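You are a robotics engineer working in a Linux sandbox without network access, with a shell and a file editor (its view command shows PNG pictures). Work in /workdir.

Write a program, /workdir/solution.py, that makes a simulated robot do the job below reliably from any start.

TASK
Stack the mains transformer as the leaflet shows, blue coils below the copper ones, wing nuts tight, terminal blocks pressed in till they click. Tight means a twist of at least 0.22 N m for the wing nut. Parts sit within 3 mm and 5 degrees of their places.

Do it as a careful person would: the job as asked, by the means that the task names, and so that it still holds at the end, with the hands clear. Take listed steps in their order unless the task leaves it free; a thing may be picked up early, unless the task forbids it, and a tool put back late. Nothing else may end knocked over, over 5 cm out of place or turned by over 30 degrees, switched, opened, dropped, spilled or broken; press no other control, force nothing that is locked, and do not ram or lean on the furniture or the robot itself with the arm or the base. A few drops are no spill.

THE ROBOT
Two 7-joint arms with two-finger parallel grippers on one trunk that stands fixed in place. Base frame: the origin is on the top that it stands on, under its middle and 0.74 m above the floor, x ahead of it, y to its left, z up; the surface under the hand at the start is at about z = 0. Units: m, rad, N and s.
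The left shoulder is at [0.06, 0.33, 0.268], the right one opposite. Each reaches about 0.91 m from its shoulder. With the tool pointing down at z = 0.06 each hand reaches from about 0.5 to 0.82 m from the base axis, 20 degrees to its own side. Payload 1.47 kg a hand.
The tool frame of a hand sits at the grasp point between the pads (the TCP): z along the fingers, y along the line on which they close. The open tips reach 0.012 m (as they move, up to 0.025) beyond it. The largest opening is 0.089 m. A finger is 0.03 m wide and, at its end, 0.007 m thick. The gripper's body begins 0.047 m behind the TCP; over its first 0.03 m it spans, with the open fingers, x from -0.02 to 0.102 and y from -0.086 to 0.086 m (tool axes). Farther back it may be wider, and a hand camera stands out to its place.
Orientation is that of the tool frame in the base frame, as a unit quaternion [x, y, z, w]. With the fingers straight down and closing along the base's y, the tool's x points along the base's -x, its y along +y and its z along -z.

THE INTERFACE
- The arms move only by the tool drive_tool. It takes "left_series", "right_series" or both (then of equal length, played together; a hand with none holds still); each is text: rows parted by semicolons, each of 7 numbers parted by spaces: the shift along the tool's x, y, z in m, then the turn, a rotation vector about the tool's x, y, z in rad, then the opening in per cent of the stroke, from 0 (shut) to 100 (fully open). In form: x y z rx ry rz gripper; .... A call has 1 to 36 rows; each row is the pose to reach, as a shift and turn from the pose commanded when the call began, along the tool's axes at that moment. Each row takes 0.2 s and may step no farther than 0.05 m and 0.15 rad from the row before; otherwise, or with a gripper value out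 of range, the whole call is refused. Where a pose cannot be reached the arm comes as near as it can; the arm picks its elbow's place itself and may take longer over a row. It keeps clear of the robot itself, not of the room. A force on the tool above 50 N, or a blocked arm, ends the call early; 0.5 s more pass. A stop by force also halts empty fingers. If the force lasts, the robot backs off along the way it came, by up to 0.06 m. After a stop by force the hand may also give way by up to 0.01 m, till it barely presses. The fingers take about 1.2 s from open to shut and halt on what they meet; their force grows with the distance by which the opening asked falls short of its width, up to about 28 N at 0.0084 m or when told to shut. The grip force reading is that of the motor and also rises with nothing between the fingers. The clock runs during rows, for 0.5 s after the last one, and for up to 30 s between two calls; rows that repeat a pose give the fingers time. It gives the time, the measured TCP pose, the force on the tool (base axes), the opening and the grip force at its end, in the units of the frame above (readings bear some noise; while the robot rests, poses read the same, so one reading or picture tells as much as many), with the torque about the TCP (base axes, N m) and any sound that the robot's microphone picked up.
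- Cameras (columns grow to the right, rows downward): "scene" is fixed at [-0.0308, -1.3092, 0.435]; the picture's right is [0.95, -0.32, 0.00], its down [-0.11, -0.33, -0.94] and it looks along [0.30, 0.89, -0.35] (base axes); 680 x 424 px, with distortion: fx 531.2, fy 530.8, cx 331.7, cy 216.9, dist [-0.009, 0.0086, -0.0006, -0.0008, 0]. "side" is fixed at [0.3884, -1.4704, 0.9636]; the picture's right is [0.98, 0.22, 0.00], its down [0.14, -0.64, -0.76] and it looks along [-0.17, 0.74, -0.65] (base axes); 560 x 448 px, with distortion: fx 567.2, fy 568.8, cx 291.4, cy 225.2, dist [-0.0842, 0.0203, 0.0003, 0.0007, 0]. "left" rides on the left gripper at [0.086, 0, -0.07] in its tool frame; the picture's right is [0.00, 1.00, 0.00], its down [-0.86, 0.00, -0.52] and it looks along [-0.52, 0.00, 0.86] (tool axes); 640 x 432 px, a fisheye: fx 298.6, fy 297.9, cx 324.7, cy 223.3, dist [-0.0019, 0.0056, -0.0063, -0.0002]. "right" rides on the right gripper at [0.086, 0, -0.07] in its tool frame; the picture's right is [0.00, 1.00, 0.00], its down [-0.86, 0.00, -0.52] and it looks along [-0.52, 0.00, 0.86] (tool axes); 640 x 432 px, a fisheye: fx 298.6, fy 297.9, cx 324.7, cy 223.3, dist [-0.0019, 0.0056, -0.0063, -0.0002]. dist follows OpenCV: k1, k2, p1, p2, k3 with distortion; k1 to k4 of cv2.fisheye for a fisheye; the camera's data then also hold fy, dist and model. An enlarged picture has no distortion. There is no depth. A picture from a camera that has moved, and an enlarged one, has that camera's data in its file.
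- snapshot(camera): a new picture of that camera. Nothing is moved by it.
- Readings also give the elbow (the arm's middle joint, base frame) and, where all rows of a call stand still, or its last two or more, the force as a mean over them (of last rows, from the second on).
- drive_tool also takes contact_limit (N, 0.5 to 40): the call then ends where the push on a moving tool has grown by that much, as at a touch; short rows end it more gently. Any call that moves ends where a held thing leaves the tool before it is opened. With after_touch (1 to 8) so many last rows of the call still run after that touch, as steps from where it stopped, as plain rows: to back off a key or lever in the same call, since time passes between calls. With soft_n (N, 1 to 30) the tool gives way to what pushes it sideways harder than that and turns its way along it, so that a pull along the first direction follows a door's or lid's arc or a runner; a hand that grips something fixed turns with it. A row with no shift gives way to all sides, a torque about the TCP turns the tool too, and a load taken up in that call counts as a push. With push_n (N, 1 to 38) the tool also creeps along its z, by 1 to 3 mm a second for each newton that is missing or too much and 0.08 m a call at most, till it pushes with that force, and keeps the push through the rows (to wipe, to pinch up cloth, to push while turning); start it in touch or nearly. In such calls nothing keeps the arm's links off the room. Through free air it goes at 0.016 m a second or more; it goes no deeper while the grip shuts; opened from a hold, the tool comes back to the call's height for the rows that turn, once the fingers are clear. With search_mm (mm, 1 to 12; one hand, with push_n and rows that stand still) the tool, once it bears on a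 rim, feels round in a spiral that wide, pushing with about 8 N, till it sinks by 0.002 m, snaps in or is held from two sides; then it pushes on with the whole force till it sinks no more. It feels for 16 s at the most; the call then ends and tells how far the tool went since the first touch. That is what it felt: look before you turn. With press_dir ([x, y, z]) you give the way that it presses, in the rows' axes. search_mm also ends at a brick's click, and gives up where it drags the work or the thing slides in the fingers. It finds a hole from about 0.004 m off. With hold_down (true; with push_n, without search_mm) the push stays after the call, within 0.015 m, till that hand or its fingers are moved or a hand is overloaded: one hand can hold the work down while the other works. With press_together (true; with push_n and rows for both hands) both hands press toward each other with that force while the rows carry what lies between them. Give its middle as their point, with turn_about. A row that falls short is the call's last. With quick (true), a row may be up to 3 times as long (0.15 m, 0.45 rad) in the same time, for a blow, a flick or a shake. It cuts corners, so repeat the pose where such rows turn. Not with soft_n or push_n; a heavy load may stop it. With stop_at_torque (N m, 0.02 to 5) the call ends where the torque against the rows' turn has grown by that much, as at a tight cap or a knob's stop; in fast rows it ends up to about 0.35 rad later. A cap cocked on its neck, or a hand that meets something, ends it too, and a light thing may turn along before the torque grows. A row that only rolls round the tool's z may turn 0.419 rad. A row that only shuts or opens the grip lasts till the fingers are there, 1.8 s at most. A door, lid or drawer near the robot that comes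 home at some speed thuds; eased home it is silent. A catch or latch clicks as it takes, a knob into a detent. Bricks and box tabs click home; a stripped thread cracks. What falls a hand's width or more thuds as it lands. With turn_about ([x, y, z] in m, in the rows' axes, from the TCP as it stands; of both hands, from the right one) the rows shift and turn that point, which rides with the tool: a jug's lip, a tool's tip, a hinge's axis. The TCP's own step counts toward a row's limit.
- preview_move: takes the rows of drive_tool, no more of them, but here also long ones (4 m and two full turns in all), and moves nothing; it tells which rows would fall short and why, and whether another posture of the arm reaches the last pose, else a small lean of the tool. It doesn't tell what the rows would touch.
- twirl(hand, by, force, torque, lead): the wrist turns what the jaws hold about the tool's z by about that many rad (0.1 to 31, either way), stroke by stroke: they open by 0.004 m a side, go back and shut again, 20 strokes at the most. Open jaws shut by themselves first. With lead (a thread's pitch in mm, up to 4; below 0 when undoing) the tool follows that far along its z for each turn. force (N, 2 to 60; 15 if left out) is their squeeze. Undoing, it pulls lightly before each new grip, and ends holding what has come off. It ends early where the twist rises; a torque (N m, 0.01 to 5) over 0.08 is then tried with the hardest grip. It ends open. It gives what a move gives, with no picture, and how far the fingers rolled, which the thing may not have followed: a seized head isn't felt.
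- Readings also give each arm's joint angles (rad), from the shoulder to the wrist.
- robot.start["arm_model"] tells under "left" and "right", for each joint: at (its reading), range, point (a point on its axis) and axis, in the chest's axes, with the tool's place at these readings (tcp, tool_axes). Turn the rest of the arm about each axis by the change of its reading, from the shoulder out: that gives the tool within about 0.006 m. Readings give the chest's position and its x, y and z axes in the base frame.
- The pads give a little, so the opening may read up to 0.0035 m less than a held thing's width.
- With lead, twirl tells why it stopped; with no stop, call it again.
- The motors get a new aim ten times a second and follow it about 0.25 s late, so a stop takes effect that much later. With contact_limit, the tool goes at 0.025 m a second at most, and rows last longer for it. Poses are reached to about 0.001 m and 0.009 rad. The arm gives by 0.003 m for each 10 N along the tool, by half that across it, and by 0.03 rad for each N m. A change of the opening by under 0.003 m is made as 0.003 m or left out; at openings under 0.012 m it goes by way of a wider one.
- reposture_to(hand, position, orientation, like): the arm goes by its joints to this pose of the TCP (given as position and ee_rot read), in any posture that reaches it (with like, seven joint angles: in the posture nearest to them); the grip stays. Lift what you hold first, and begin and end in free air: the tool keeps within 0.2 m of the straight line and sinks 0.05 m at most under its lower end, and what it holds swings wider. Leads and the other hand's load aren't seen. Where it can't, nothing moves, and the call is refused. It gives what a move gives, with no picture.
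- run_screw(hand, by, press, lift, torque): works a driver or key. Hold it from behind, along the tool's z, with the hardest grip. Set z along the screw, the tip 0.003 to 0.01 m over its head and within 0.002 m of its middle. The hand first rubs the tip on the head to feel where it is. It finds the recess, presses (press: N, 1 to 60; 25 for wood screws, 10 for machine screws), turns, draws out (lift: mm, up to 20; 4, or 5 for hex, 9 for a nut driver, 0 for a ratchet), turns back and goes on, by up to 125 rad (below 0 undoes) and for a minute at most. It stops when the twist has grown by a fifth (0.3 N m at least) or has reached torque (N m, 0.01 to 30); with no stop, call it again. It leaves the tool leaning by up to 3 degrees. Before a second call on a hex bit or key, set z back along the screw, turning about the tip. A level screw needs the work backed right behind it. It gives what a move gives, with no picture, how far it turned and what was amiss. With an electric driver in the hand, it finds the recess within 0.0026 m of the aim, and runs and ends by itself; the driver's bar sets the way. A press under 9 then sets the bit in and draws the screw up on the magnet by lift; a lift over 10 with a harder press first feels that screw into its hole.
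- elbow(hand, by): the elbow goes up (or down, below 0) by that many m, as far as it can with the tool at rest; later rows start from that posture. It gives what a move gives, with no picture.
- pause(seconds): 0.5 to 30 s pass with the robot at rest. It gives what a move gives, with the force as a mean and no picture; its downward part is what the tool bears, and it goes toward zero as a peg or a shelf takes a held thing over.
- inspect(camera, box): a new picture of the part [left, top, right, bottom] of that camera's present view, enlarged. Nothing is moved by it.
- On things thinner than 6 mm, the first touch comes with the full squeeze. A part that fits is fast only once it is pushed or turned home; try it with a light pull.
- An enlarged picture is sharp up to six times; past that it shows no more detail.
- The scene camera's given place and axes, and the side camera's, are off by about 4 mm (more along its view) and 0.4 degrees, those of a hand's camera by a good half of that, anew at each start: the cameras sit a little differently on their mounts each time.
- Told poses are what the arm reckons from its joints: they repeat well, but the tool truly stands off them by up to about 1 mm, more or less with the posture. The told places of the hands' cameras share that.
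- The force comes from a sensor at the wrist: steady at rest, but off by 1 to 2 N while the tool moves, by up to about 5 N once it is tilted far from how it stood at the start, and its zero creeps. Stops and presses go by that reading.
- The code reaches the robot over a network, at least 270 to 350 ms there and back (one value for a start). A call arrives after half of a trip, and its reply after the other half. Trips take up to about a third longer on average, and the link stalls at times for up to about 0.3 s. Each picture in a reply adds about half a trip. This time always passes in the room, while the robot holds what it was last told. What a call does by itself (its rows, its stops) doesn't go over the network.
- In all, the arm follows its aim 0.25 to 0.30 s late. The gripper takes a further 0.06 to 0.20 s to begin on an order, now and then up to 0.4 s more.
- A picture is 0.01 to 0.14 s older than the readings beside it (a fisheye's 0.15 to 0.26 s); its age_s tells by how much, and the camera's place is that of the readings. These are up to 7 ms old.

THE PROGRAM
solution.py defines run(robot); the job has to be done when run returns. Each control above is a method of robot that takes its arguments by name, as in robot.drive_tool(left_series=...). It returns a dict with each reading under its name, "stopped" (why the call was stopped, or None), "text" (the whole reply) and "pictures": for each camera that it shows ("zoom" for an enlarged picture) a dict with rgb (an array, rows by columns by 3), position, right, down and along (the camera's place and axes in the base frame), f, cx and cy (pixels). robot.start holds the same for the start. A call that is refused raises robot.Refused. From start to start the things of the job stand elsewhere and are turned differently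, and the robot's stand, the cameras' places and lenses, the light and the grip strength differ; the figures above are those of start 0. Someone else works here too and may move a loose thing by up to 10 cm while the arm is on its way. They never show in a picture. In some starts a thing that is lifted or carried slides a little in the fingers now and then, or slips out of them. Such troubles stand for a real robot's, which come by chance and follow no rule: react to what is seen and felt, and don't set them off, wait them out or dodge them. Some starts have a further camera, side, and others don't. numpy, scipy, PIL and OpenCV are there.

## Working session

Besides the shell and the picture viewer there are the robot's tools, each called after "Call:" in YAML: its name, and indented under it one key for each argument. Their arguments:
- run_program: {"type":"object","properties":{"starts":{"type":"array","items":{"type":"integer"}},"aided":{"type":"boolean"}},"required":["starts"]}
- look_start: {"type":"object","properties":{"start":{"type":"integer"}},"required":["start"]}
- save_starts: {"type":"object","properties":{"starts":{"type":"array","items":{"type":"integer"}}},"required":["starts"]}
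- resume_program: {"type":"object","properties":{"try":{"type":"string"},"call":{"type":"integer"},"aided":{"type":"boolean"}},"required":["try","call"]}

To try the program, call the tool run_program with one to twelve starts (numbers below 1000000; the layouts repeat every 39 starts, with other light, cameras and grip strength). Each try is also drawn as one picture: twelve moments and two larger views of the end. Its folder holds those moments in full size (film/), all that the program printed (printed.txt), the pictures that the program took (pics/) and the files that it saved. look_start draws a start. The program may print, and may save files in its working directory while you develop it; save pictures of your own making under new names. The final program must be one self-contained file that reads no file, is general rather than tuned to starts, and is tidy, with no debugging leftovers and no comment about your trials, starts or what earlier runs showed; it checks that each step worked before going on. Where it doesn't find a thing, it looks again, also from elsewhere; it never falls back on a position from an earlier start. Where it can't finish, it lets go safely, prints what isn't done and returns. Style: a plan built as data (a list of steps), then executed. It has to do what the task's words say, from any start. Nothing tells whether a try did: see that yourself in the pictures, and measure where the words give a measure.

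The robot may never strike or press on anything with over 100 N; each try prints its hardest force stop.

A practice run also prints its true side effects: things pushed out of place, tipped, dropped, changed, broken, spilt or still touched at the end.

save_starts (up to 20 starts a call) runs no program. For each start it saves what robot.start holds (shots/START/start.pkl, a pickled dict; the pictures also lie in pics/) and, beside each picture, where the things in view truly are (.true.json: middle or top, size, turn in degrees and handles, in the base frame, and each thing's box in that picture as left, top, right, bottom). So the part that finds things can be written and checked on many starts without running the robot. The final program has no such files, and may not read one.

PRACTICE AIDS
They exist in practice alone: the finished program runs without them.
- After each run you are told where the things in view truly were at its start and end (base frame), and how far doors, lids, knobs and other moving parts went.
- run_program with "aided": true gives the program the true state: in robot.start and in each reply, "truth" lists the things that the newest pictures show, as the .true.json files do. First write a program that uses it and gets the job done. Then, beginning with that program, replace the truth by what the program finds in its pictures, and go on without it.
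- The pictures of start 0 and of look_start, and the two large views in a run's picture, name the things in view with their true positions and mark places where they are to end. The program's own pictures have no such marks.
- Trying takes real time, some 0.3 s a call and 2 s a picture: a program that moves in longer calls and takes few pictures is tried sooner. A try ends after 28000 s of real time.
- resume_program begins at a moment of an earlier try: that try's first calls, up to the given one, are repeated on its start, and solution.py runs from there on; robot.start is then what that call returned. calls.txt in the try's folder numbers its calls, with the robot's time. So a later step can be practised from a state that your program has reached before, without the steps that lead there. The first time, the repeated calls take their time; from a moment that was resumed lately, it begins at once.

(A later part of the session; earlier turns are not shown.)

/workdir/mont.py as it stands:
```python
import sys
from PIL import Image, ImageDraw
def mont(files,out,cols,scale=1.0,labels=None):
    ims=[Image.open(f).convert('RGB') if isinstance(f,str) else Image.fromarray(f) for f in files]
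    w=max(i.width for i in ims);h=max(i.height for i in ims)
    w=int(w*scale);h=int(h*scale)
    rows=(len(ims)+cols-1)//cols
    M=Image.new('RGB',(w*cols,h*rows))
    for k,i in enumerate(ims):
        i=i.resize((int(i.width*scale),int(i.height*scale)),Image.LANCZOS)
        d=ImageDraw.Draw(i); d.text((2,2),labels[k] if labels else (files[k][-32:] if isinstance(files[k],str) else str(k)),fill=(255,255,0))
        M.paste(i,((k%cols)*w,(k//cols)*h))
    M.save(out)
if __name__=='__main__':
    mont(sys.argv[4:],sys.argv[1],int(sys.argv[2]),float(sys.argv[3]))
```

View /workdir/pics/m1.png

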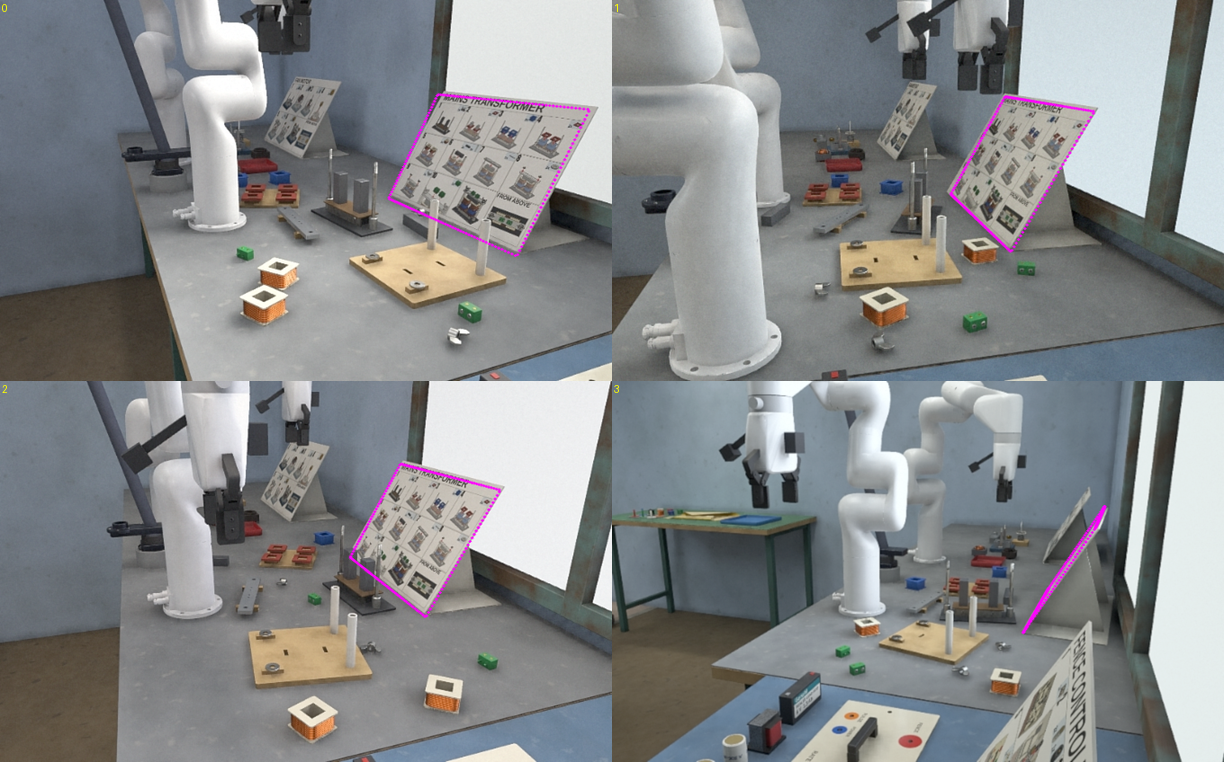

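```bash
cd /workdir && ls -la . src dev && cat src/a_geometry.py src/b_shapes.py
```

```text
.:
total 76
drwxr-xr-x  8 agent agent  4096 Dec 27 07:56 .
drwxr-xr-x 22 root  root   4096 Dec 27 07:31 ..
-rw-r--r--  1 agent agent 27864 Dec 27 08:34 all.py
drwxr-xr-x  2 agent agent  4096 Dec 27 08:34 dev
-rw-r--r--  1 agent agent   762 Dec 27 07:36 mont.py
drwxr-xr-x  2 agent agent  4096 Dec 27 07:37 pics
drwxr-xr-x 15 agent agent  4096 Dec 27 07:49 runs
drwxr-xr-x 22 agent agent  4096 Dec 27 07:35 shots
-rw-r--r--  1 agent agent  5418 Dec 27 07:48 solution.py
drwxr-xr-x  2 agent agent  4096 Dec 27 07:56 src
drwxr-xr-x  3 agent agent  4096 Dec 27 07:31 start0

dev:
total 44
drwxr-xr-x 2 agent agent 4096 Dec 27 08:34 .
drwxr-xr-x 8 agent agent 4096 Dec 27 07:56 ..
-rw-r--r-- 1 agent agent  176 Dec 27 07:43 cal1.npy
-rw-r--r-- 1 agent agent 2047 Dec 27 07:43 m1.py
-rw-r--r-- 1 agent agent 4874 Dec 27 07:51 meas.py
-rw-r--r-- 1 agent agent 1356 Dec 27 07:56 off.py
-rw-r--r-- 1 agent agent 4210 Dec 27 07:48 probe_lib.py
-rw-r--r-- 1 agent agent 1311 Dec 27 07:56 t1.py
-rw-r--r-- 1 agent agent 1130 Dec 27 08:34 t2.py

src:
total 40
drwxr-xr-x 2 agent agent  4096 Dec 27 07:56 .
drwxr-xr-x 8 agent agent  4096 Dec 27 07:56 ..
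-rw-r--r-- 1 agent agent  2400 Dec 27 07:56 a_geometry.py
-rw-r--r-- 1 agent agent 11512 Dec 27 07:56 b_shapes.py
-rw-r--r-- 1 agent agent 13952 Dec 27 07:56 c_vision.py
"""Stacks the mains transformer as its leaflet shows.

The hand cameras survey the bench and every thing is found by fitting a wire model to the
pictures. PLAN lists the leaflet's steps. Each part is looked at again just before it is taken,
measured in the fingers above its seat, lowered under force control and checked in its place.
A part that lies on its side, or that no hand can take straight to its seat, is first set down
on a free spot. Lengths are in metres; part drawings are written in millimetres.
"""
import itertools
import math
from dataclasses import dataclass, field

import cv2
import numpy as np
from scipy.spatial.transform import Rotation

MM = 0.001
X, Y, Z = 0, 1, 2
QUARTER = math.pi / 2


class Trouble(Exception):
    """A step did not work out."""


# ---------------------------------------------------------------- poses (4 x 4 matrices)

def shift(x=0.0, y=0.0, z=0.0):
    pose = np.eye(4)
    pose[:3, 3] = x, y, z
    return pose


def turn(axis, angle):
    pose = np.eye(4)
    i, j = (axis + 1) % 3, (axis + 2) % 3
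    pose[i, i] = pose[j, j] = math.cos(angle)
    pose[j, i] = math.sin(angle)
    pose[i, j] = -pose[j, i]
    return pose


def make_pose(rotation, position):
    pose = shift(*position)
    pose[:3, :3] = rotation
    return pose


def inverse(pose):
    return make_pose(pose[:3, :3].T, -pose[:3, :3].T @ pose[:3, 3])


def to_world(pose, points):
    return points @ pose[:3, :3].T + pose[:3, 3]


def to_local(pose, points):
    return (points - pose[:3, 3]) @ pose[:3, :3]


def from_twist(twist):
    return make_pose(Rotation.from_rotvec(twist[3:]).as_matrix(), twist[:3])


def to_twist(pose):
    return np.concatenate([pose[:3, 3], Rotation.from_matrix(pose[:3, :3]).as_rotvec()])


def raised(pose, height):
    return shift(z=height) @ pose


def angle_between(a, b):
    return math.acos(np.clip((np.sum(a[:3, :3] * b[:3, :3]) - 1) / 2, -1, 1))


def gap_between(a, b):
    return float(np.hypot(*(a[:2, 3] - b[:2, 3])))


def unit(vectors):
    return vectors / np.maximum(np.linalg.norm(vectors, axis=-1, keepdims=True), 1e-12)


def wrapped(angle):
    return (angle + math.pi) % (2 * math.pi) - math.pi


def tool_pose(position, heading, lean=0.0):
    """Fingers down with the camera toward heading; a lean above 0 raises the camera's side."""
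    return shift(*position) @ turn(Z, heading) @ turn(X, math.pi) @ turn(Y, lean)


# ---------------------------------------------------------------- drawings of the things

def line(start, end, pitch):
    """Edge samples (point, direction) that keep off the corners."""
    start, end = np.array(start, float), np.array(end, float)
    length = np.linalg.norm(end - start)
    inset = min(0.2, 3.5 / length)
    steps = np.linspace(inset, 1 - inset, max(2, round(length / pitch)))[:, None]
    return np.hstack([(start + steps * (end - start)) * MM, 0 * steps + (end - start) / length])


def chain(corners, pitch):
    return np.vstack([line(a, b, pitch) for a, b in zip(corners, corners[1:])])


def oblong(x, y, z, length, width, pitch):
    signs = ((1, 1), (-1, 1), (-1, -1), (1, -1), (1, 1))
    return chain([(x + i * length / 2, y + j * width / 2, z) for i, j in signs], pitch)


def uprights(x, low, high, length, width, pitch):
    corners = [(x + i * length / 2, j * width / 2) for i in (1, -1) for j in (1, -1)]
    return np.vstack([line((*corner, low), (*corner, high), pitch) for corner in corners])


def cuboid(length, width, height, pitch):
    return np.vstack([oblong(0, 0, height / 2, length, width, pitch),
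                      oblong(0, 0, -height / 2, length, width, pitch),
                      uprights(0, -height / 2, height / 2, length, width, pitch)])


def circle(x, y, z, radius, count, axis=Z):
    angles = np.linspace(0, 2 * math.pi, count, endpoint=False)
    spokes = np.roll(np.stack([0 * angles, np.cos(angles), np.sin(angles)], 1), axis, 1)
    return np.hstack([((x, y, z) + radius * spokes) * MM, np.cross(np.eye(3)[axis], spokes)])


def box(x, y, z, length, width, height):
    """A solid: middle, half sizes, and whether it is a cylinder about z."""
    return (*(MM * np.array([x, y, z, length / 2, width / 2, height / 2])), 0)


def drum(x, y, z, diameter, height):
    return (*box(x, y, z, diameter, diameter, height)[:6], 1)


def square_ring(height):
    return ([box(s * 18.82, 0, 0, 12.35, 50, height) for s in (1, -1)]
            + [box(0, s * 18.82, 0, 50, 12.35, height) for s in (1, -1)])


def symmetries(count, flips=False, axis=Z):
    turns = [turn(axis, 2 * math.pi * k / count) for k in range(count)]
    return turns + ([t @ turn((axis + 1) % 3, math.pi) for t in turns] if flips else [])


@dataclass
class Rest:
    """A way in which a thing lies on a level top, and the face that it then shows from above."""
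    pose: np.ndarray
    level: float
    period: float
    face: list


def rest(height, level, period, face, tip=np.eye(4)):
    return Rest(raised(tip, height * MM), level * MM, period, np.array(face, float) * MM)


@dataclass
class Shape:
    solids: list
    edges: list
    colour: str = "grey"
    rests: list = field(default_factory=list)
    rods: list = field(default_factory=list)        # cylinders about z: x, y, low, high, radius
    alike: list = field(default_factory=list)       # turns after which it is the same
    grips: list = field(default_factory=list)       # closing axis, width, middle of the contact
    bite: float = 0.0                               # how far the tips should pass that middle

    def __post_init__(self):
        self.solids = np.array(self.solids)
        self.edges = np.vstack(self.edges)
        self.radius = float(np.max(np.linalg.norm(abs(self.solids[:, :3]) + self.solids[:, 3:6], axis=1)))

    def outline(self, eye):
        """The edge samples, with the sides of the cylinders as seen from eye."""
        samples = [self.edges]
        for x, y, low, high, radius in self.rods:
            away = np.array([x, y]) - eye[:2] / MM
            sine = min(radius / max(np.linalg.norm(away), 1e-6), 0.9)
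            ahead = unit(away)
            across = np.array([-ahead[1], ahead[0]]) * math.sqrt(1 - sine * sine)
            for side in (across, -across):
                foot = (x, y) + radius * (side - sine * ahead)
                samples.append(line((*foot, low), (*foot, high), max(1.2, (high - low) / 14)))
        return np.vstack(samples)


def grip(axis, width, middle=(0, 0, 0)):
    return np.array(axis, float), width * MM, np.array(middle, float) * MM


def round_grips(width, height):
    return [grip((math.cos(a), math.sin(a), 0), width, (0, 0, height)) for a in np.arange(12) * math.pi / 12]


def spots(*pairs):
    """The given points of a face with their mirror images."""
    return [(i * x, j * y) for x, y in pairs for i in (1, -1) for j in (1, -1)]


PLATE_TOP, LEG_TOP, COLLAR_TOP, STUD_TOP, BAR_TOP = 34.0, 103.0, 33.0, 150.0, 135.0
LEG, STUD, SOCKET = 38.0, 81.0, 21.0
BOARD_TOP = 10 * MM
ON_SIDE = turn(X, QUARTER)
RING_FACE = spots((19, 19), (19, 6), (6, 19))
RING_GRIPS = [grip((1, 0, 0), 50), grip((0, 1, 0), 50)]
WING = [(8.2, -7.2), (17.1, -2.85), (19.4, 4.7), (16.0, 10.5), (10.9, 8.55), (7.3, 2.1)]
LEAFLET_SLOPE = turn(Y, -math.radians(58))


def coil(colour):
    edges = [oblong(0, 0, z, side, side, 3) for z in (14, -14) for side in (50, 25.3)]
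    return Shape(square_ring(28), edges, colour, [rest(14, 28, QUARTER, RING_FACE)],
                 alike=symmetries(4, True), grips=RING_GRIPS, bite=12 * MM)


SHAPES = {
    "core": Shape(
        [box(0, 0, 3.5, 194, 84, 7), box(0, 0, 20, 124, 30, 26), box(0, 0, 33, 132, 54, 2)]
        + [solid for s in (1, -1) for solid in (box(s * LEG, 0, 68.5, 24, 24, 69), drum(s * STUD, 0, 20, 18, 26),
                                               drum(s * STUD, 0, 91.5, 8, 117))],
        [oblong(0, 0, 6.7, 194, 84, 7), oblong(0, 0, PLATE_TOP, 131.6, 53.6, 4)]
        + [edge for s in (1, -1) for edge in (oblong(s * LEG, 0, LEG_TOP, 23.4, 23.4, 2.5),
                                              uprights(s * LEG, 36, 101, 23.7, 23.7, 8),
                                              oblong(s * LEG, 0, PLATE_TOP, 24, 24, 5),
                                              circle(s * STUD, 0, 32.6, 8.7, 14))],
        "brown", [rest(0, PLATE_TOP, math.pi, spots((5, 5), (5, 20), (16, 12), (30, 21), (58, 21)))],
        rods=[(s * STUD, 0, low, high, 3.9) for s in (1, -1) for low, high in ((40, 128), (130, 150))],
        alike=symmetries(2)),
    "leaflet": Shape([box(148.5, 0, -50, 297, 420, 100)], [oblong(148.5, 0, 0, 297, 420, 8)],
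                     rests=[rest(1, 0, 2 * math.pi, [], LEAFLET_SLOPE)]),
    "board": Shape(
        [box(0, 0, 5, 180, 190, 10)] + [box(s * 60, -65, 14, 12, 36, 8) for s in (1, -1)],
        [oblong(0, 0, 10, 180, 190, 7)] + [oblong(0, s * 35, 10, 20, 6, 2) for s in (1, -1)],
        "wood", [rest(0, 10, math.pi, spots((20, 10), (70, 10), (20, 80), (80, 85)))], alike=symmetries(1)),
    "spacer": Shape(
        square_ring(6), [oblong(0, 0, z, side, side, 3) for z in (3, -3) for side in (50, 25.3)],
        "red", [rest(3, 6, QUARTER, RING_FACE)], alike=symmetries(4, True), grips=RING_GRIPS, bite=4.5 * MM),
    "blue coil": coil("blue"),
    "copper coil": coil("pale"),
    "yoke": Shape(
        [box(0, 0, 0, 100, 24, 24)], [cuboid(99.7, 23.7, 23.7, 3)],
        "grey", [rest(12, 24, math.pi, spots((10, 6), (25, 6), (42, 6)))], alike=symmetries(4, True, X),
        grips=[grip((0, 1, 0), 24), grip((0, 0, 1), 24)], bite=9 * MM),
    "bar": Shape(
        [box(0, 0, 0, 194, 30, 8)],
        [oblong(0, 0, z, 194, 30, 4) for z in (4, -4)]
        + [circle(s * x, 0, z, radius, count) for s in (1, -1) for z in (4, -4)
           for x, radius, count in ((STUD, 4.5, 20), (SOCKET - 7, 2.05, 10), (SOCKET + 7, 2.05, 10))],
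        "grey", [rest(4, 8, math.pi, spots((5, 8), (45, 8), (70, 8)))], alike=symmetries(2, True),
        grips=[grip((0, 1, 0), 30)], bite=5.5 * MM),
    "sleeve": Shape(
        [drum(0, 0, 0, 15, 94)], [circle(0, 0, z, radius, 20) for z in (47, -47) for radius in (7.45, 4.8)],
        "grey", [rest(47, 94, 0, spots((4.3, 4.3)))], rods=[(0, 0, -47, 47, 7.5)],
        alike=symmetries(24, True), grips=round_grips(15, 36) + round_grips(15, -36), bite=11 * MM),
    "washer": Shape(
        [drum(0, 0, 0, 24, 3)], [circle(0, 0, z, radius, count) for z in (1.5, -1.5)
                                 for radius, count in ((11.6, 32), (4.6, 20))],
        "grey", [rest(1.5, 3, 0, spots((6, 6)))], alike=symmetries(24, True),
        grips=round_grips(24, 0), bite=4 * MM),
    "nut": Shape(
        [drum(0, 0, -4.6, 16, 11.8)] + [solid for s in (1, -1) for solid in (
            box(s * 12.3, 0, -0.3, 8.6, 3.2, 5), box(s * 14.3, 0, 4.5, 7.6, 3.2, 8))],
        [chain([(s * x, y, z) for x, z in WING], 1.4) for s in (1, -1) for y in (1.6, -1.6)]
        + [circle(0, 0, z, radius, count) for z in (-10.5, 1.3) for radius, count in ((7.7, 22), (4.3, 12))],
        "grey", [rest(8, 9.6, 2 * math.pi, [(s * 14, -y) for s in (1, -1) for y in (0, 5)], ON_SIDE),
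                 rest(10.5, 11.8, math.pi, spots((4, 4)))],
        rods=[(0, 0, -10.5, 1.3, 8)], alike=symmetries(2), grips=[grip((1, 0, 0), 38.8, (0, 0, 4.7))],
        bite=9 * MM),
    "terminal": Shape(
        [box(0, 0, 0, 28, 18, 16)] + [drum(s * 7, 0, -11.5, 3.8, 7) for s in (1, -1)],
        [cuboid(27.7, 17.7, 15.7, 1.8)] + [circle(s * 7, 0, 8.3, 2.9, 10) for s in (1, -1)]
        + [circle(s * 7, 9.1, -0.5, 2.1, 8, Y) for s in (1, -1)],
        "green", [rest(9, 18, 2 * math.pi, spots((2, 5), (11, 5)), ON_SIDE)],
        rods=[(s * 7, 0, -14, -8, 1.9) for s in (1, -1)], alike=symmetries(1),
        grips=[grip((1, 0, 0), 28)], bite=6 * MM),
}


@dataclass(eq=False)
class Thing:
    kind: str
    pose: np.ndarray
    score: float = 0.0

    @property
    def shape(self):
        return SHAPES[self.kind]


def distance_to(solids, points):
    """Signed distance of points to the nearest of the solids, all in the solids' frame."""
    offset = abs(points[..., None, :] - solids[:, :3])
    over = offset - solids[:, 3:6]
    is_round = solids[:, 6] > 0
    over[..., 0] = np.where(is_round, np.hypot(offset[..., 0], offset[..., 1]) - solids[:, 3], over[..., 0])
    over[..., 1] = np.where(is_round, -1.0, over[..., 1])
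    return (np.linalg.norm(np.maximum(over, 0), axis=-1) + np.minimum(over.max(-1), 0)).min(-1)


def hidden_by(solids, eye, points, skin):
    """Whether the sight line from eye to each point passes a solid thinned by skin."""
    origin = eye - solids[:, :3]
    ray = (points - eye)[:, None, :] + 1e-12
    half = np.maximum(solids[:, 3:6] - skin, 1e-5)
    one, other = (-half - origin) / ray, (half - origin) / ray
    enter, leave = np.minimum(one, other).max(-1), np.maximum(one, other).min(-1)
    a = (ray[..., :2] ** 2).sum(-1)
    b = (ray[..., :2] * origin[:, :2]).sum(-1)
    root = b * b - a * ((origin[:, :2] ** 2).sum(-1) - half[:, 0] ** 2)
    chord = np.sqrt(np.maximum(root, 0))
    is_round = solids[:, 6] > 0
    enter = np.where(is_round, np.maximum(enter, (-b - chord) / a), enter)
    leave = np.where(is_round, np.minimum(leave, (-b + chord) / a), leave)
    return (np.maximum(enter, 0) < np.minimum(leave, 1)).any(1)


def tip_reach(opening):
    """How far the finger tips stand beyond the TCP; the linkage swings them out as they close."""
    return math.sqrt(0.055 ** 2 - (opening / 2 - 0.0089) ** 2) - 0.0257


def hand_solids(opening):
    """Fingers and body in the tool frame, as far as they hide things from the hand's camera."""
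    y, z = opening / 2 / MM, tip_reach(opening) / MM
    solids = [box(0, 0, -95, 42, 108, 110)]
    for s in (1, -1):
        solids += [box(0, s * (y + 3.5), z - 23.5, 32, 7, 47), box(0, s * (y + 7), z - 36, 22, 14, 38),
                   box(0, s * (y + 14), z - 70, 30, 44, 56)]
    return np.array(solids)
```

```bash
cd /workdir && cat src/c_vision.py && cat dev/off.py dev/t1.py dev/probe_lib.py
```

```text
# ---------------------------------------------------------------- pictures and model fitting

EDGE_FLOOR = 3.0                    # grey levels a pixel at which an edge counts by half
ON_TOP = np.array([5 * MM, 5 * MM, 0.05 * MM, 0.001, 0.001, 0.2])
LOOSE = np.array([5 * MM, 5 * MM, 3 * MM, 0.2, 0.2, 0.2])
MOUNT_PLAY = np.array([2.5 * MM] * 3 + [0.004] * 3)


def sample(image, pixels):
    flat = pixels.reshape(-1, 2).astype(np.float32)
    padded = np.pad(flat, ((0, -len(flat) % 1024), (0, 0))).reshape(-1, 1024, 2)
    values = cv2.remap(image, padded, None, cv2.INTER_LINEAR)
    return values.reshape(-1, image.shape[2])[:len(flat)].reshape(*pixels.shape[:-1], -1)


def edge_field(image, blur):
    """Edge strength (0 to 1) times the cosine and sine of twice the edge's direction."""
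    smooth = cv2.GaussianBlur(image, (0, 0), blur)
    gx, gy = (cv2.Sobel(smooth, cv2.CV_32F, *order) * (max(blur, 1.0) / 8) for order in ((1, 0), (0, 1)))
    xx, yy, xy = (gx * gx).mean(2), (gy * gy).mean(2), (gx * gy).mean(2)
    return np.dstack([yy - xx, -2 * xy]) / (xx + yy + EDGE_FLOOR ** 2)[..., None]


def doubled(directions):
    x, y = directions[..., 0], directions[..., 1]
    return np.stack([x * x - y * y, 2 * x * y], -1)


def colour_match(image, colour):
    """How well white-balanced pixels fit a named colour, from 0 to 1."""
    red, green, blue = np.moveaxis(np.log(image + 4), -1, 0)
    warm, leafy = red - blue, green - (red + blue) / 2
    margin = {
        "red": lambda: np.minimum(red - green - 0.45, -leafy - 0.15),
        "blue": lambda: np.minimum(-warm - 0.6, blue - green - 0.35),
        "green": lambda: leafy - 0.3,
        "wood": lambda: np.minimum(warm - 0.25, leafy + 0.05),
        "brown": lambda: np.minimum(warm - 0.25, leafy + 0.12),
        "pale": lambda: np.minimum(0.35 - np.hypot(warm - 0.08, 2 * leafy), green - 4.75),
        "grey": lambda: 0.35 - np.hypot(warm, 2 * leafy),
    }[colour]()
    return np.clip(0.5 + margin / 0.2, 0, 1)


class Picture:
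    """A picture of a hand's camera. The hand holds the correction of the camera's mount."""

    def __init__(self, data, hand):
        self.data, self.hand = data, hand
        self.tool, self.opening = hand.pose, hand.opening
        self.image = data["rgb"].astype(np.float32)
        axes = Rotation.from_matrix(np.stack([data["right"], data["down"], data["along"]], 1)).as_matrix()
        self.told_mount = inverse(self.tool) @ make_pose(axes, data["position"])
        self.cache = {}

    @property
    def camera(self):
        return self.tool @ self.hand.mount_error @ self.told_mount

    def project(self, points):
        data = self.data
        local = to_local(self.camera, points)
        if data.get("model") == "fisheye":
            off_axis = np.maximum(np.hypot(local[..., 0], local[..., 1]), 1e-9)
            angle = np.minimum(np.arctan2(off_axis, local[..., 2]), 1.3)
            scale = angle * np.polyval([*data["dist"][::-1], 1], angle ** 2) / off_axis
        else:
            scale = 1 / np.maximum(local[..., 2], 1e-3)
        return local[..., :2] * scale[..., None] * (data["f"], data.get("fy", data["f"])) + (data["cx"], data["cy"])

    def inside(self, pixels):
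        height, width = self.image.shape[:2]
        within = (pixels > 3).all(-1) & (pixels < (width - 4, height - 4)).all(-1)
        if self.data.get("model") == "fisheye":
            within &= np.linalg.norm(pixels - (self.data["cx"], self.data["cy"]), axis=-1) < self.data["f"]
        return within

    def pixel_size(self, point):
        return np.linalg.norm(point - self.camera[:3, 3]) / self.data["f"]

    def directions(self, points, tangents):
        pixels = self.project(points)
        return pixels, unit(self.project(points + 1e-4 * tangents) - pixels)

    def filtered(self, function, blur):
        blur = 0.7 * 1.5 ** max(0, round(math.log(max(blur, 0.7) / 0.7, 1.5)))
        if (function, blur) not in self.cache:
            self.cache[function, blur] = function(self.image, blur)
        return self.cache[function, blur]

    def balanced(self, pixels):
        """Colours at the pixels, with the cast of the picture's grey parts taken out."""
        if "cast" not in self.cache:
            colours = self.image[::4, ::4].reshape(-1, 3) + 1
            grey = colours[(colours.max(1) < 1.35 * colours.min(1)) & (colours.min(1) > 40)]
            self.cache["cast"] = np.median(grey / grey.mean(1, keepdims=True), 0) if len(grey) > 500 else 1
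        return (sample(self.image, pixels) / self.cache["cast"]).astype(np.float32)

    def unhidden(self, points, others, skin=-1 * MM):
        eye = self.camera[:3, 3]
        free = self.inside(self.project(points))
        for solids, pose in [(hand_solids(self.opening), self.tool)] + [(t.shape.solids, t.pose) for t in others]:
            free &= ~hidden_by(solids, to_local(pose, eye), to_local(pose, points), skin)
        return free

    def visible_edges(self, shape, pose, others):
        eye = to_local(pose, self.camera[:3, 3])
        edges = shape.outline(eye)
        edges = edges[~hidden_by(shape.solids, eye, edges[:, :3], 0.45 * MM)]
        return edges[self.unhidden(to_world(pose, edges[:, :3]), others, -0.5 * MM)]


def blurred(image, blur):
    return cv2.GaussianBlur(image, (0, 0), blur)


def nearest_edges(picture, points, tangents, reach):
    """For each model sample: the edge found across it, the way across, and whether there is one."""
    pixels, along = picture.directions(points, tangents)
    across = along[:, ::-1] * (-1, 1)
    span = max(1.5, reach / picture.pixel_size(points.mean(0)))
    step = max(0.5, span / 8)
    offsets = np.arange(-math.ceil(span / step) - 2, math.ceil(span / step) + 3) * step
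    grid = (pixels[:, None, None] + offsets[:, None, None] * across[:, None, None]
            + np.arange(-2, 3)[:, None] * max(1.0, step) * along[:, None, None])
    profile = sample(picture.filtered(blurred, step), grid).mean(2)
    slope = np.sqrt(((profile[:, 2:] - profile[:, :-2]) ** 2).mean(2))
    before, peak, after = slope[:, :-2], slope[:, 1:-1], slope[:, 2:]
    offsets = offsets[2:-2]
    merit = ((peak >= before) & (peak > after)) * peak / (peak + 12) * np.exp(-0.7 * (offsets / span) ** 2)
    best = (np.arange(len(points)), merit.argmax(1))
    fine = 0.5 * (before - after)[best] / np.minimum((before - 2 * peak + after)[best], -1e-6)
    found = (merit[best] > 0) & (peak[best] > 2.0)
    return pixels + across * (offsets[best[1]] + step * np.clip(fine, -1, 1))[:, None], across, found


def edge_equations(picture, shape, pose, others, reach):
    """Distances (m) from the model's edges to the seen ones, their points, and their gradients."""
    edges = picture.visible_edges(shape, pose, others)
    if len(edges) < 6:
        return np.zeros(0), np.zeros((0, 3)), np.zeros((0, 3))
    points = to_world(pose, edges[:, :3])
    seen, across, found = nearest_edges(picture, points, edges[:, 3:] @ pose[:3, :3].T, reach)
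    pixels = picture.project(points)
    gradient = np.stack([((picture.project(points + 1e-5 * e) - pixels) * across).sum(1) for e in np.eye(3)], 1) / 1e-5
    scale = np.linalg.norm(gradient, axis=1)
    return (((seen - pixels) * across).sum(1) / scale)[found], points[found], (gradient / scale[:, None])[found]


def twist_rows(frame, points, gradient):
    local = gradient @ frame[:3, :3]
    return np.hstack([local, np.cross(to_local(frame, points), local)])


def refine(shape, pose, pictures, others, play=ON_TOP, axes=np.eye(3), reach=2 * MM, calibrate=False):
    """Moves the model onto the pictures' edges, within play along axes; may fit the mount too."""
    start = make_pose(axes, pose[:3, 3])
    hand = pictures[0].hand
    play = np.concatenate([play, MOUNT_PLAY if calibrate else np.full(6, 1e-9)])
    twist = np.concatenate([np.zeros(6), to_twist(hand.mount_error) if calibrate else np.zeros(6)])
    body = inverse(start) @ pose
    for stage in np.repeat(np.geomspace(reach, min(reach, 0.45 * MM), 4), 2):
        normal, pull = np.diag(play ** -2.0), -twist * play ** -2.0
        for picture in pictures:
            miss, points, gradient = edge_equations(picture, shape, pose, others, stage)
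            rows = np.hstack([twist_rows(make_pose(axes, pose[:3, 3]), points, gradient),
                              -twist_rows(picture.tool, points, gradient)])
            noise = max(stage / 3, 0.4 * picture.pixel_size(pose[:3, 3]))
            weights = 0.25 / (noise ** 2 + miss ** 2)
            normal += rows.T @ (rows * weights[:, None])
            pull += rows.T @ (miss * weights)
        twist += play * np.linalg.solve(normal * np.outer(play, play), pull * play)
        pose = start @ from_twist(twist[:6]) @ body
        if calibrate:
            hand.mount_error = from_twist(twist[6:])
    return pose


def support(shape, pose, pictures, others):
    """How much of the model's visible outline the pictures bear out, from 0 to 1."""
    votes = []
    for picture in pictures:
        edges = picture.visible_edges(shape, pose, others)
        if len(edges):
            pixels, along = picture.directions(to_world(pose, edges[:, :3]), edges[:, 3:] @ pose[:3, :3].T)
            strengths = picture.filtered(edge_field, 0.2 * MM / picture.pixel_size(pose[:3, 3]))
            votes += list((sample(strengths, pixels) * doubled(along)).sum(1))
    return float(np.sum(votes) / max(len(votes), 30))


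def sweep(shape, pose, pictures, others, spans, step, axes=np.eye(3)):
    """The best pose on a grid that runs over spans (three shifts, three turns) along axes."""
    steps = [step] * 3 + [min(1.2 * step / shape.radius, 0.12)] * 3
    ticks = [np.arange(-round(span / s), round(span / s) + 1) * s for span, s in zip(spans, steps)]
    shifts = np.array(list(itertools.product(*ticks[:3]))) @ axes.T
    best = (-1.0, pose)
    for angles in itertools.product(*ticks[3:]):
        turned = make_pose(Rotation.from_rotvec(axes @ angles).as_matrix() @ pose[:3, :3], pose[:3, 3])
        total, count = np.zeros(len(shifts)), 0
        for picture in pictures:
            edges = picture.visible_edges(shape, turned, others)
            edges = edges[::1 + len(edges) // 150]
            if len(edges):
                points = to_world(turned, edges[:, :3])
                along = picture.directions(points, edges[:, 3:] @ turned[:3, :3].T)[1]
                strengths = picture.filtered(edge_field, 0.4 * step / picture.pixel_size(pose[:3, 3]))
                total += (sample(strengths, picture.project(points + shifts[:, None])) * doubled(along)).sum((1, 2))
                count += len(edges)
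        scores = total / max(count, 30)
        if scores.max() > best[0]:
            best = (scores.max(), shift(*shifts[scores.argmax()]) @ turned)
    return best[1]


def face_colour(shape, lying, pose, pictures, others):
    """How well the colour of the thing's upper face fits."""
    points = to_world(pose @ inverse(lying.pose), np.c_[lying.face, np.full(len(lying.face), lying.level)])
    votes = [vote for picture in pictures for vote in
             colour_match(picture.balanced(picture.project(points)), shape.colour)[picture.unhidden(points, others)]]
    return float(np.mean(votes)) if votes else 0.0


def face_template(shape, lying, heading, cell):
    """The upper face's edges and colour as a correlation kernel."""
    pose = turn(Z, heading) @ lying.pose
    eye = to_local(pose, np.array([0.0, 1e-3, 5.0]))
    edges = shape.outline(eye)
    edges = edges[~hidden_by(shape.solids, eye, edges[:, :3], 0.45 * MM)]
    points, tangents = to_world(pose, edges[:, :3]), edges[:, 3:] @ pose[:3, :3].T
    level = (abs(points[:, 2] - lying.level) < 2.5 * MM) & (abs(tangents[:, 2]) < 0.5)
    half = math.ceil(np.linalg.norm(points[level, :2], axis=1).max() / cell) + 1
    kernel = np.zeros((2 * half + 1, 2 * half + 1, 3), np.float32)
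    columns, rows = np.rint(points[level, :2] / cell + half).astype(int).T
    np.add.at(kernel[..., :2], (rows, columns), doubled(unit(tangents[level, :2])) / level.sum())
    columns, rows = np.rint(lying.face @ turn(Z, heading)[:2, :2].T / cell + half).astype(int).T
    np.add.at(kernel[..., 2], (rows, columns), 0.5 / len(rows))
    return kernel


def detect(kind, lying, floor, picture, area, others, count):
    """Likely poses of a kind lying on a floor, from its upper face; area is x, y from and to."""
    shape = SHAPES[kind]
    cell = float(np.clip(shape.radius / 25, 1.0 * MM, 2.5 * MM))
    margin = shape.radius + 2 * cell
    xs, ys = (np.arange(area[k] - margin, area[k + 2] + margin, cell) for k in (X, Y))
    plane = np.dstack([*np.meshgrid(xs, ys), np.full((len(ys), len(xs)), floor + lying.level)])
    pixels = picture.project(plane)
    view = blurred(picture.balanced(pixels), 0.5)
    layers = np.dstack([edge_field(view, 1.0), colour_match(view, shape.colour) - 1])
    layers = np.where(picture.inside(pixels)[..., None], layers, (0, 0, -1)).astype(np.float32)
    best, headings = np.full(plane.shape[:2], -1.0), np.zeros(plane.shape[:2])
    for heading in np.arange(0, lying.period + 1e-6, min(2.2 * cell / shape.radius, 0.15)):
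        kernel = face_template(shape, lying, heading, cell)
        scores = np.pad(cv2.matchTemplate(layers, kernel, cv2.TM_CCORR), len(kernel) // 2, constant_values=-1)
        headings[scores > best] = heading
        best = np.maximum(best, scores)
    best[(plane[..., :2] < area[:2]).any(2) | (plane[..., :2] > area[2:]).any(2)] = -1
    poses = []
    while len(poses) < count and best.max() > 0.15:
        peak = np.unravel_index(best.argmax(), best.shape)
        best[np.linalg.norm(plane - plane[peak], axis=2) < max(0.012, 0.3 * shape.radius)] = -1
        pose = shift(*plane[peak][:2], floor) @ turn(Z, headings[peak]) @ lying.pose
        if all(distance_to(t.shape.solids, to_local(t.pose, pose[:3, 3])) > -1 * MM for t in others):
            poses.append(pose)
    return poses


import sys,pickle,time;sys.path+=['/workdir','/workdir/dev']
import glob
src=''.join(open(f).read() for f in sorted(glob.glob('/workdir/src/*.py')))
exec(compile(src,'/workdir/all.py','exec')); open('/workdir/all.py','w').write(src)
from mont import mont
np.set_printoptions(suppress=True,precision=2,linewidth=200)
class FH:
    mount_error=np.eye(4)
def load(f,hand=None):
    h=hand or FH();out=[]
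    for d in pickle.load(open(f,'rb')):
        h.pose=make_pose(d['R'],d['p']);h.opening=d['opening']
        if 'mount' in d: h.mount_error=d['mount']
        p=Picture(d,h);p.tag=d['tag'];out.append(p)
    return out
def draw(pic,things,others=(),k=1,gam=.8,crop=None):
    im=cv2.resize((255*(pic.image/255)**gam).astype(np.uint8),None,fx=k,fy=k,interpolation=cv2.INTER_CUBIC)
    for t in things:
        e=pic.visible_edges(t.shape,t.pose,[o for o in others if o is not t])
        for u in (pic.project(to_world(t.pose,e[:,:3]))+.5)*k-.5: cv2.circle(im,(int(u[0]*16),int(u[1]*16)),16,(255,0,255),-1,cv2.LINE_AA,4)
    return im
NAMES={'transformer core':'core','iron yoke':'yoke','clamp bar':'bar','fibre spacer':'spacer','primary coil':'blue coil','secondary coil':'copper coil','stud sleeve':'sleeve','steel washer':'washer','wing nut':'nut'}
def desc(T): return '%.1f %.1f %.1f yaw %.1f'%(*(T[:3,3]*1e3),math.degrees(math.atan2(T[1,0],T[0,0])))
from off import *
FLOOR={'spacer':.017,'bar':.012,'sleeve':.01,'washer':.018}
for s in map(int,sys.argv[1:]):
    pics=[p for h in('right','left') for p in load(f'runs/007_start{s}/{h}.pkl') if p.tag=='survey']
    truth=pickle.load(open(f'runs/007_start{s}/truth.pkl','rb'));cy=truth[0]['centre'][1]
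    t0=time.time();print('start',s)
    for kind in SHAPES:
        if kind=='leaflet':continue
        sh=SHAPES[kind];ly=sh.rests[0];c=[]
        for p in pics:
            y=p.camera[1,3];area=np.array([0,max(y-.2,cy-.58),.68,min(y+.2,cy+.52)])
            if area[3]-area[1]<.02:continue
            for T in detect(kind,ly,FLOOR.get(kind,0),p,area,[],5):
                T=refine(sh,T,[p],[],reach=3*MM)
                c.append((support(sh,T,[p],[]),face_colour(sh,ly,T,[p],[]),T))
        c.sort(key=lambda a:-(a[0]+a[1]/2));keep=[]
        for a in c:
            if all(gap_between(a[2],b[2])>.02 for b in keep):keep.append(a)
        tr=[np.array(t['centre']) for t in truth if NAMES[t['name']]==kind]
        out=[]
        for a in keep[:len(tr)+3]:
            d=min([np.hypot(*(t[:2]-a[2][:2,3])) for t in tr]+[1])
            out.append('%.2f/%.1f'%a[:2]+(' ok%.0f'%(d*1e3) if d<.01 else ' (%.2f,%.2f)'%tuple(a[2][:2,3])))
        print('  %-11s'%kind,' | '.join(out))
    print(time.time()-t0)
import time, pickle, math
LOG=open("log.txt","w")
def print(*a): LOG.write(" ".join(str(x) for x in a)+"\n"); LOG.flush()
import numpy as np, cv2
from scipy.spatial.transform import Rotation as Rot
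def wrap(a): return (a+math.pi)%(2*math.pi)-math.pi
def down(yaw,tilt=0.0):
    c,s=math.cos(yaw),math.sin(yaw)
    R=np.array([[c,s,0],[s,-c,0],[0,0,-1.0]])
    return R@Rot.from_rotvec([0,tilt,0]).as_matrix()
class H:
    def __init__(s,robot,name):
        s.r=robot;s.n=name;s.g=100
        s.sh=np.array([0.06,0.33 if name=='left' else -0.33])
        s.take(robot.start); s.log=[]
    def take(s,r):
        s.p=np.array(r[s.n+'_position'],float);s.R=Rot.from_quat(r[s.n+'_ee_rot']).as_matrix();s.last=r
        s.q=np.array(r[s.n+'_joint angles'])
    def polar(s,p,R):
        d=p[:2]-s.sh;az=math.atan2(d[1],d[0])
        y=R[:,1];yaw=math.atan2(y[0],-y[1])
        tilt=Rot.from_matrix(down(yaw).T@R).as_rotvec()[1]
        return np.array([np.hypot(*d),az,p[2],wrap(az-yaw),tilt])
    def unpolar(s,v):
        return np.array([s.sh[0]+v[0]*math.cos(v[1]),s.sh[1]+v[0]*math.sin(v[1]),v[2]]),down(v[1]-v[3],v[4])
    def send(s,poses,g,quiet=False,**kw):
        for i in range(0,len(poses),36):
            rows=[list(s.R.T@(p-s.p))+list(Rot.from_matrix(s.R.T@R).as_rotvec())+[g] for p,R in poses[i:i+36]]
            r=s.r.drive_tool(**{s.n+'_series':';'.join(' '.join('%.5f'%v for v in x) for x in rows)},**kw)
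            s.take(r)
        s.g=g
        p,R=poses[-1]
        if not quiet: s.say('go %d'%len(poses),p,R)
        return r
    def say(s,what,p=None,R=None):
        r=s.last
        if p is None:p,R=s.p,s.R
        print(what,s.n,'clk',r['clock'],r['stopped'],'p',s.p,'err',np.round((s.p-p)*1e3,1),np.round(Rot.from_matrix(s.R@R.T).as_rotvec(),3),'q',np.round(s.q,2),'F',r[s.n+'_ft_force'],'T',r[s.n+'_wrist_torque'],'op',r[s.n+'_opening'],r[s.n+'_gripper_force'],{k:v for k,v in r.items() if k not in s.r.start and 'joints allow' not in k})
    def travel(s,p,yaw,tilt=0,g=None,hold=1):
        g=s.g if g is None else g
        a=s.polar(s.p,s.R);b=s.polar(np.array(p,float),down(yaw,tilt))
        sg=1 if s.n=='right' else -1
        if abs(a[3])>2.5 and a[3]*sg*s.q[6]<0: a[3]-=2*math.pi*np.sign(a[3])
        n=max(1,math.ceil(np.linalg.norm([b[0]-a[0],(b[1]-a[1])*max(a[0],b[0]),b[2]-a[2]])/0.045),math.ceil(math.hypot(b[1]-b[3]-a[1]+a[3],b[4]-a[4])/0.135))
        poses=[s.unpolar(a+(b-a)*k/n) for k in range(1,n+1)]
        return s.send(poses+[poses[-1]]*hold,g)
    def go(s,p=None,R=None,g=None,step=0.045,astep=0.14,hold=1,**kw):
        p=s.p if p is None else np.array(p,float);R=s.R if R is None else R;g=s.g if g is None else g
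        d=p-s.p;w=Rot.from_matrix(s.R.T@R).as_rotvec()
        n=max(1,math.ceil(np.linalg.norm(d)/step),math.ceil(np.linalg.norm(w)/astep))
        poses=[(s.p+d*k/n,s.R@Rot.from_rotvec(w*k/n).as_matrix()) for k in range(1,n+1)]
        return s.send(poses+[poses[-1]]*hold,g,**kw)
    def grip(s,g): return s.go(g=g,hold=1)
    def snap(s,tag=''):
        r=s.r.snapshot(camera=s.n);s.pic=r['pictures'][s.n];s.keep(s.pic,tag);return s.pic
    def keep(s,pic,tag):
        s.log.append(dict(pic,tag=tag,p=s.p.copy(),R=s.R.copy(),q=s.q.copy(),opening=s.last[s.n+'_opening']))
    def zoom(s,P,size,tag=''):
        c=s.p+s.R@[0.086,0,-0.07]
        d=s.R.T@(np.array(P)-c);x,y,z=d[1],d@[-.856,0,-.5166],d@[-.5166,0,.856]
        f=298.6;u,v=324+f*x/z,220+f*y/z
        r=math.hypot(x,y);th=math.atan2(r,z)
        u,v=324+f*th*x/r,220+f*th*y/r
        w=f*size/np.linalg.norm(d)/2
        box=[int(np.clip(u-w,0,630)),int(np.clip(v-w,0,422)),int(np.clip(u+w,10,640)),int(np.clip(v+w,10,432))]
        r=s.r.inspect(camera=s.n,box=box);pic=r['pictures']['zoom'];s.keep(pic,tag)
        print('zoom',tag,box,r['text'][:11],pic['rgb'].shape,pic['f'],pic['cx'],pic['cy'])
        return pic
    def save(s): pickle.dump(s.log,open(s.n+'.pkl','wb'))
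def aim(P,yaw,dist,elev,tilt=0):
    """TCP place that puts the camera at dist from P, seeing it from elev rad off the vertical"""
    R=down(yaw,tilt);h=np.array([math.cos(yaw),math.sin(yaw),0])
    return np.array(P)+dist*(h*math.sin(elev)+np.array([0,0,math.cos(elev)]))-R@[0.086,0,-0.07]
```

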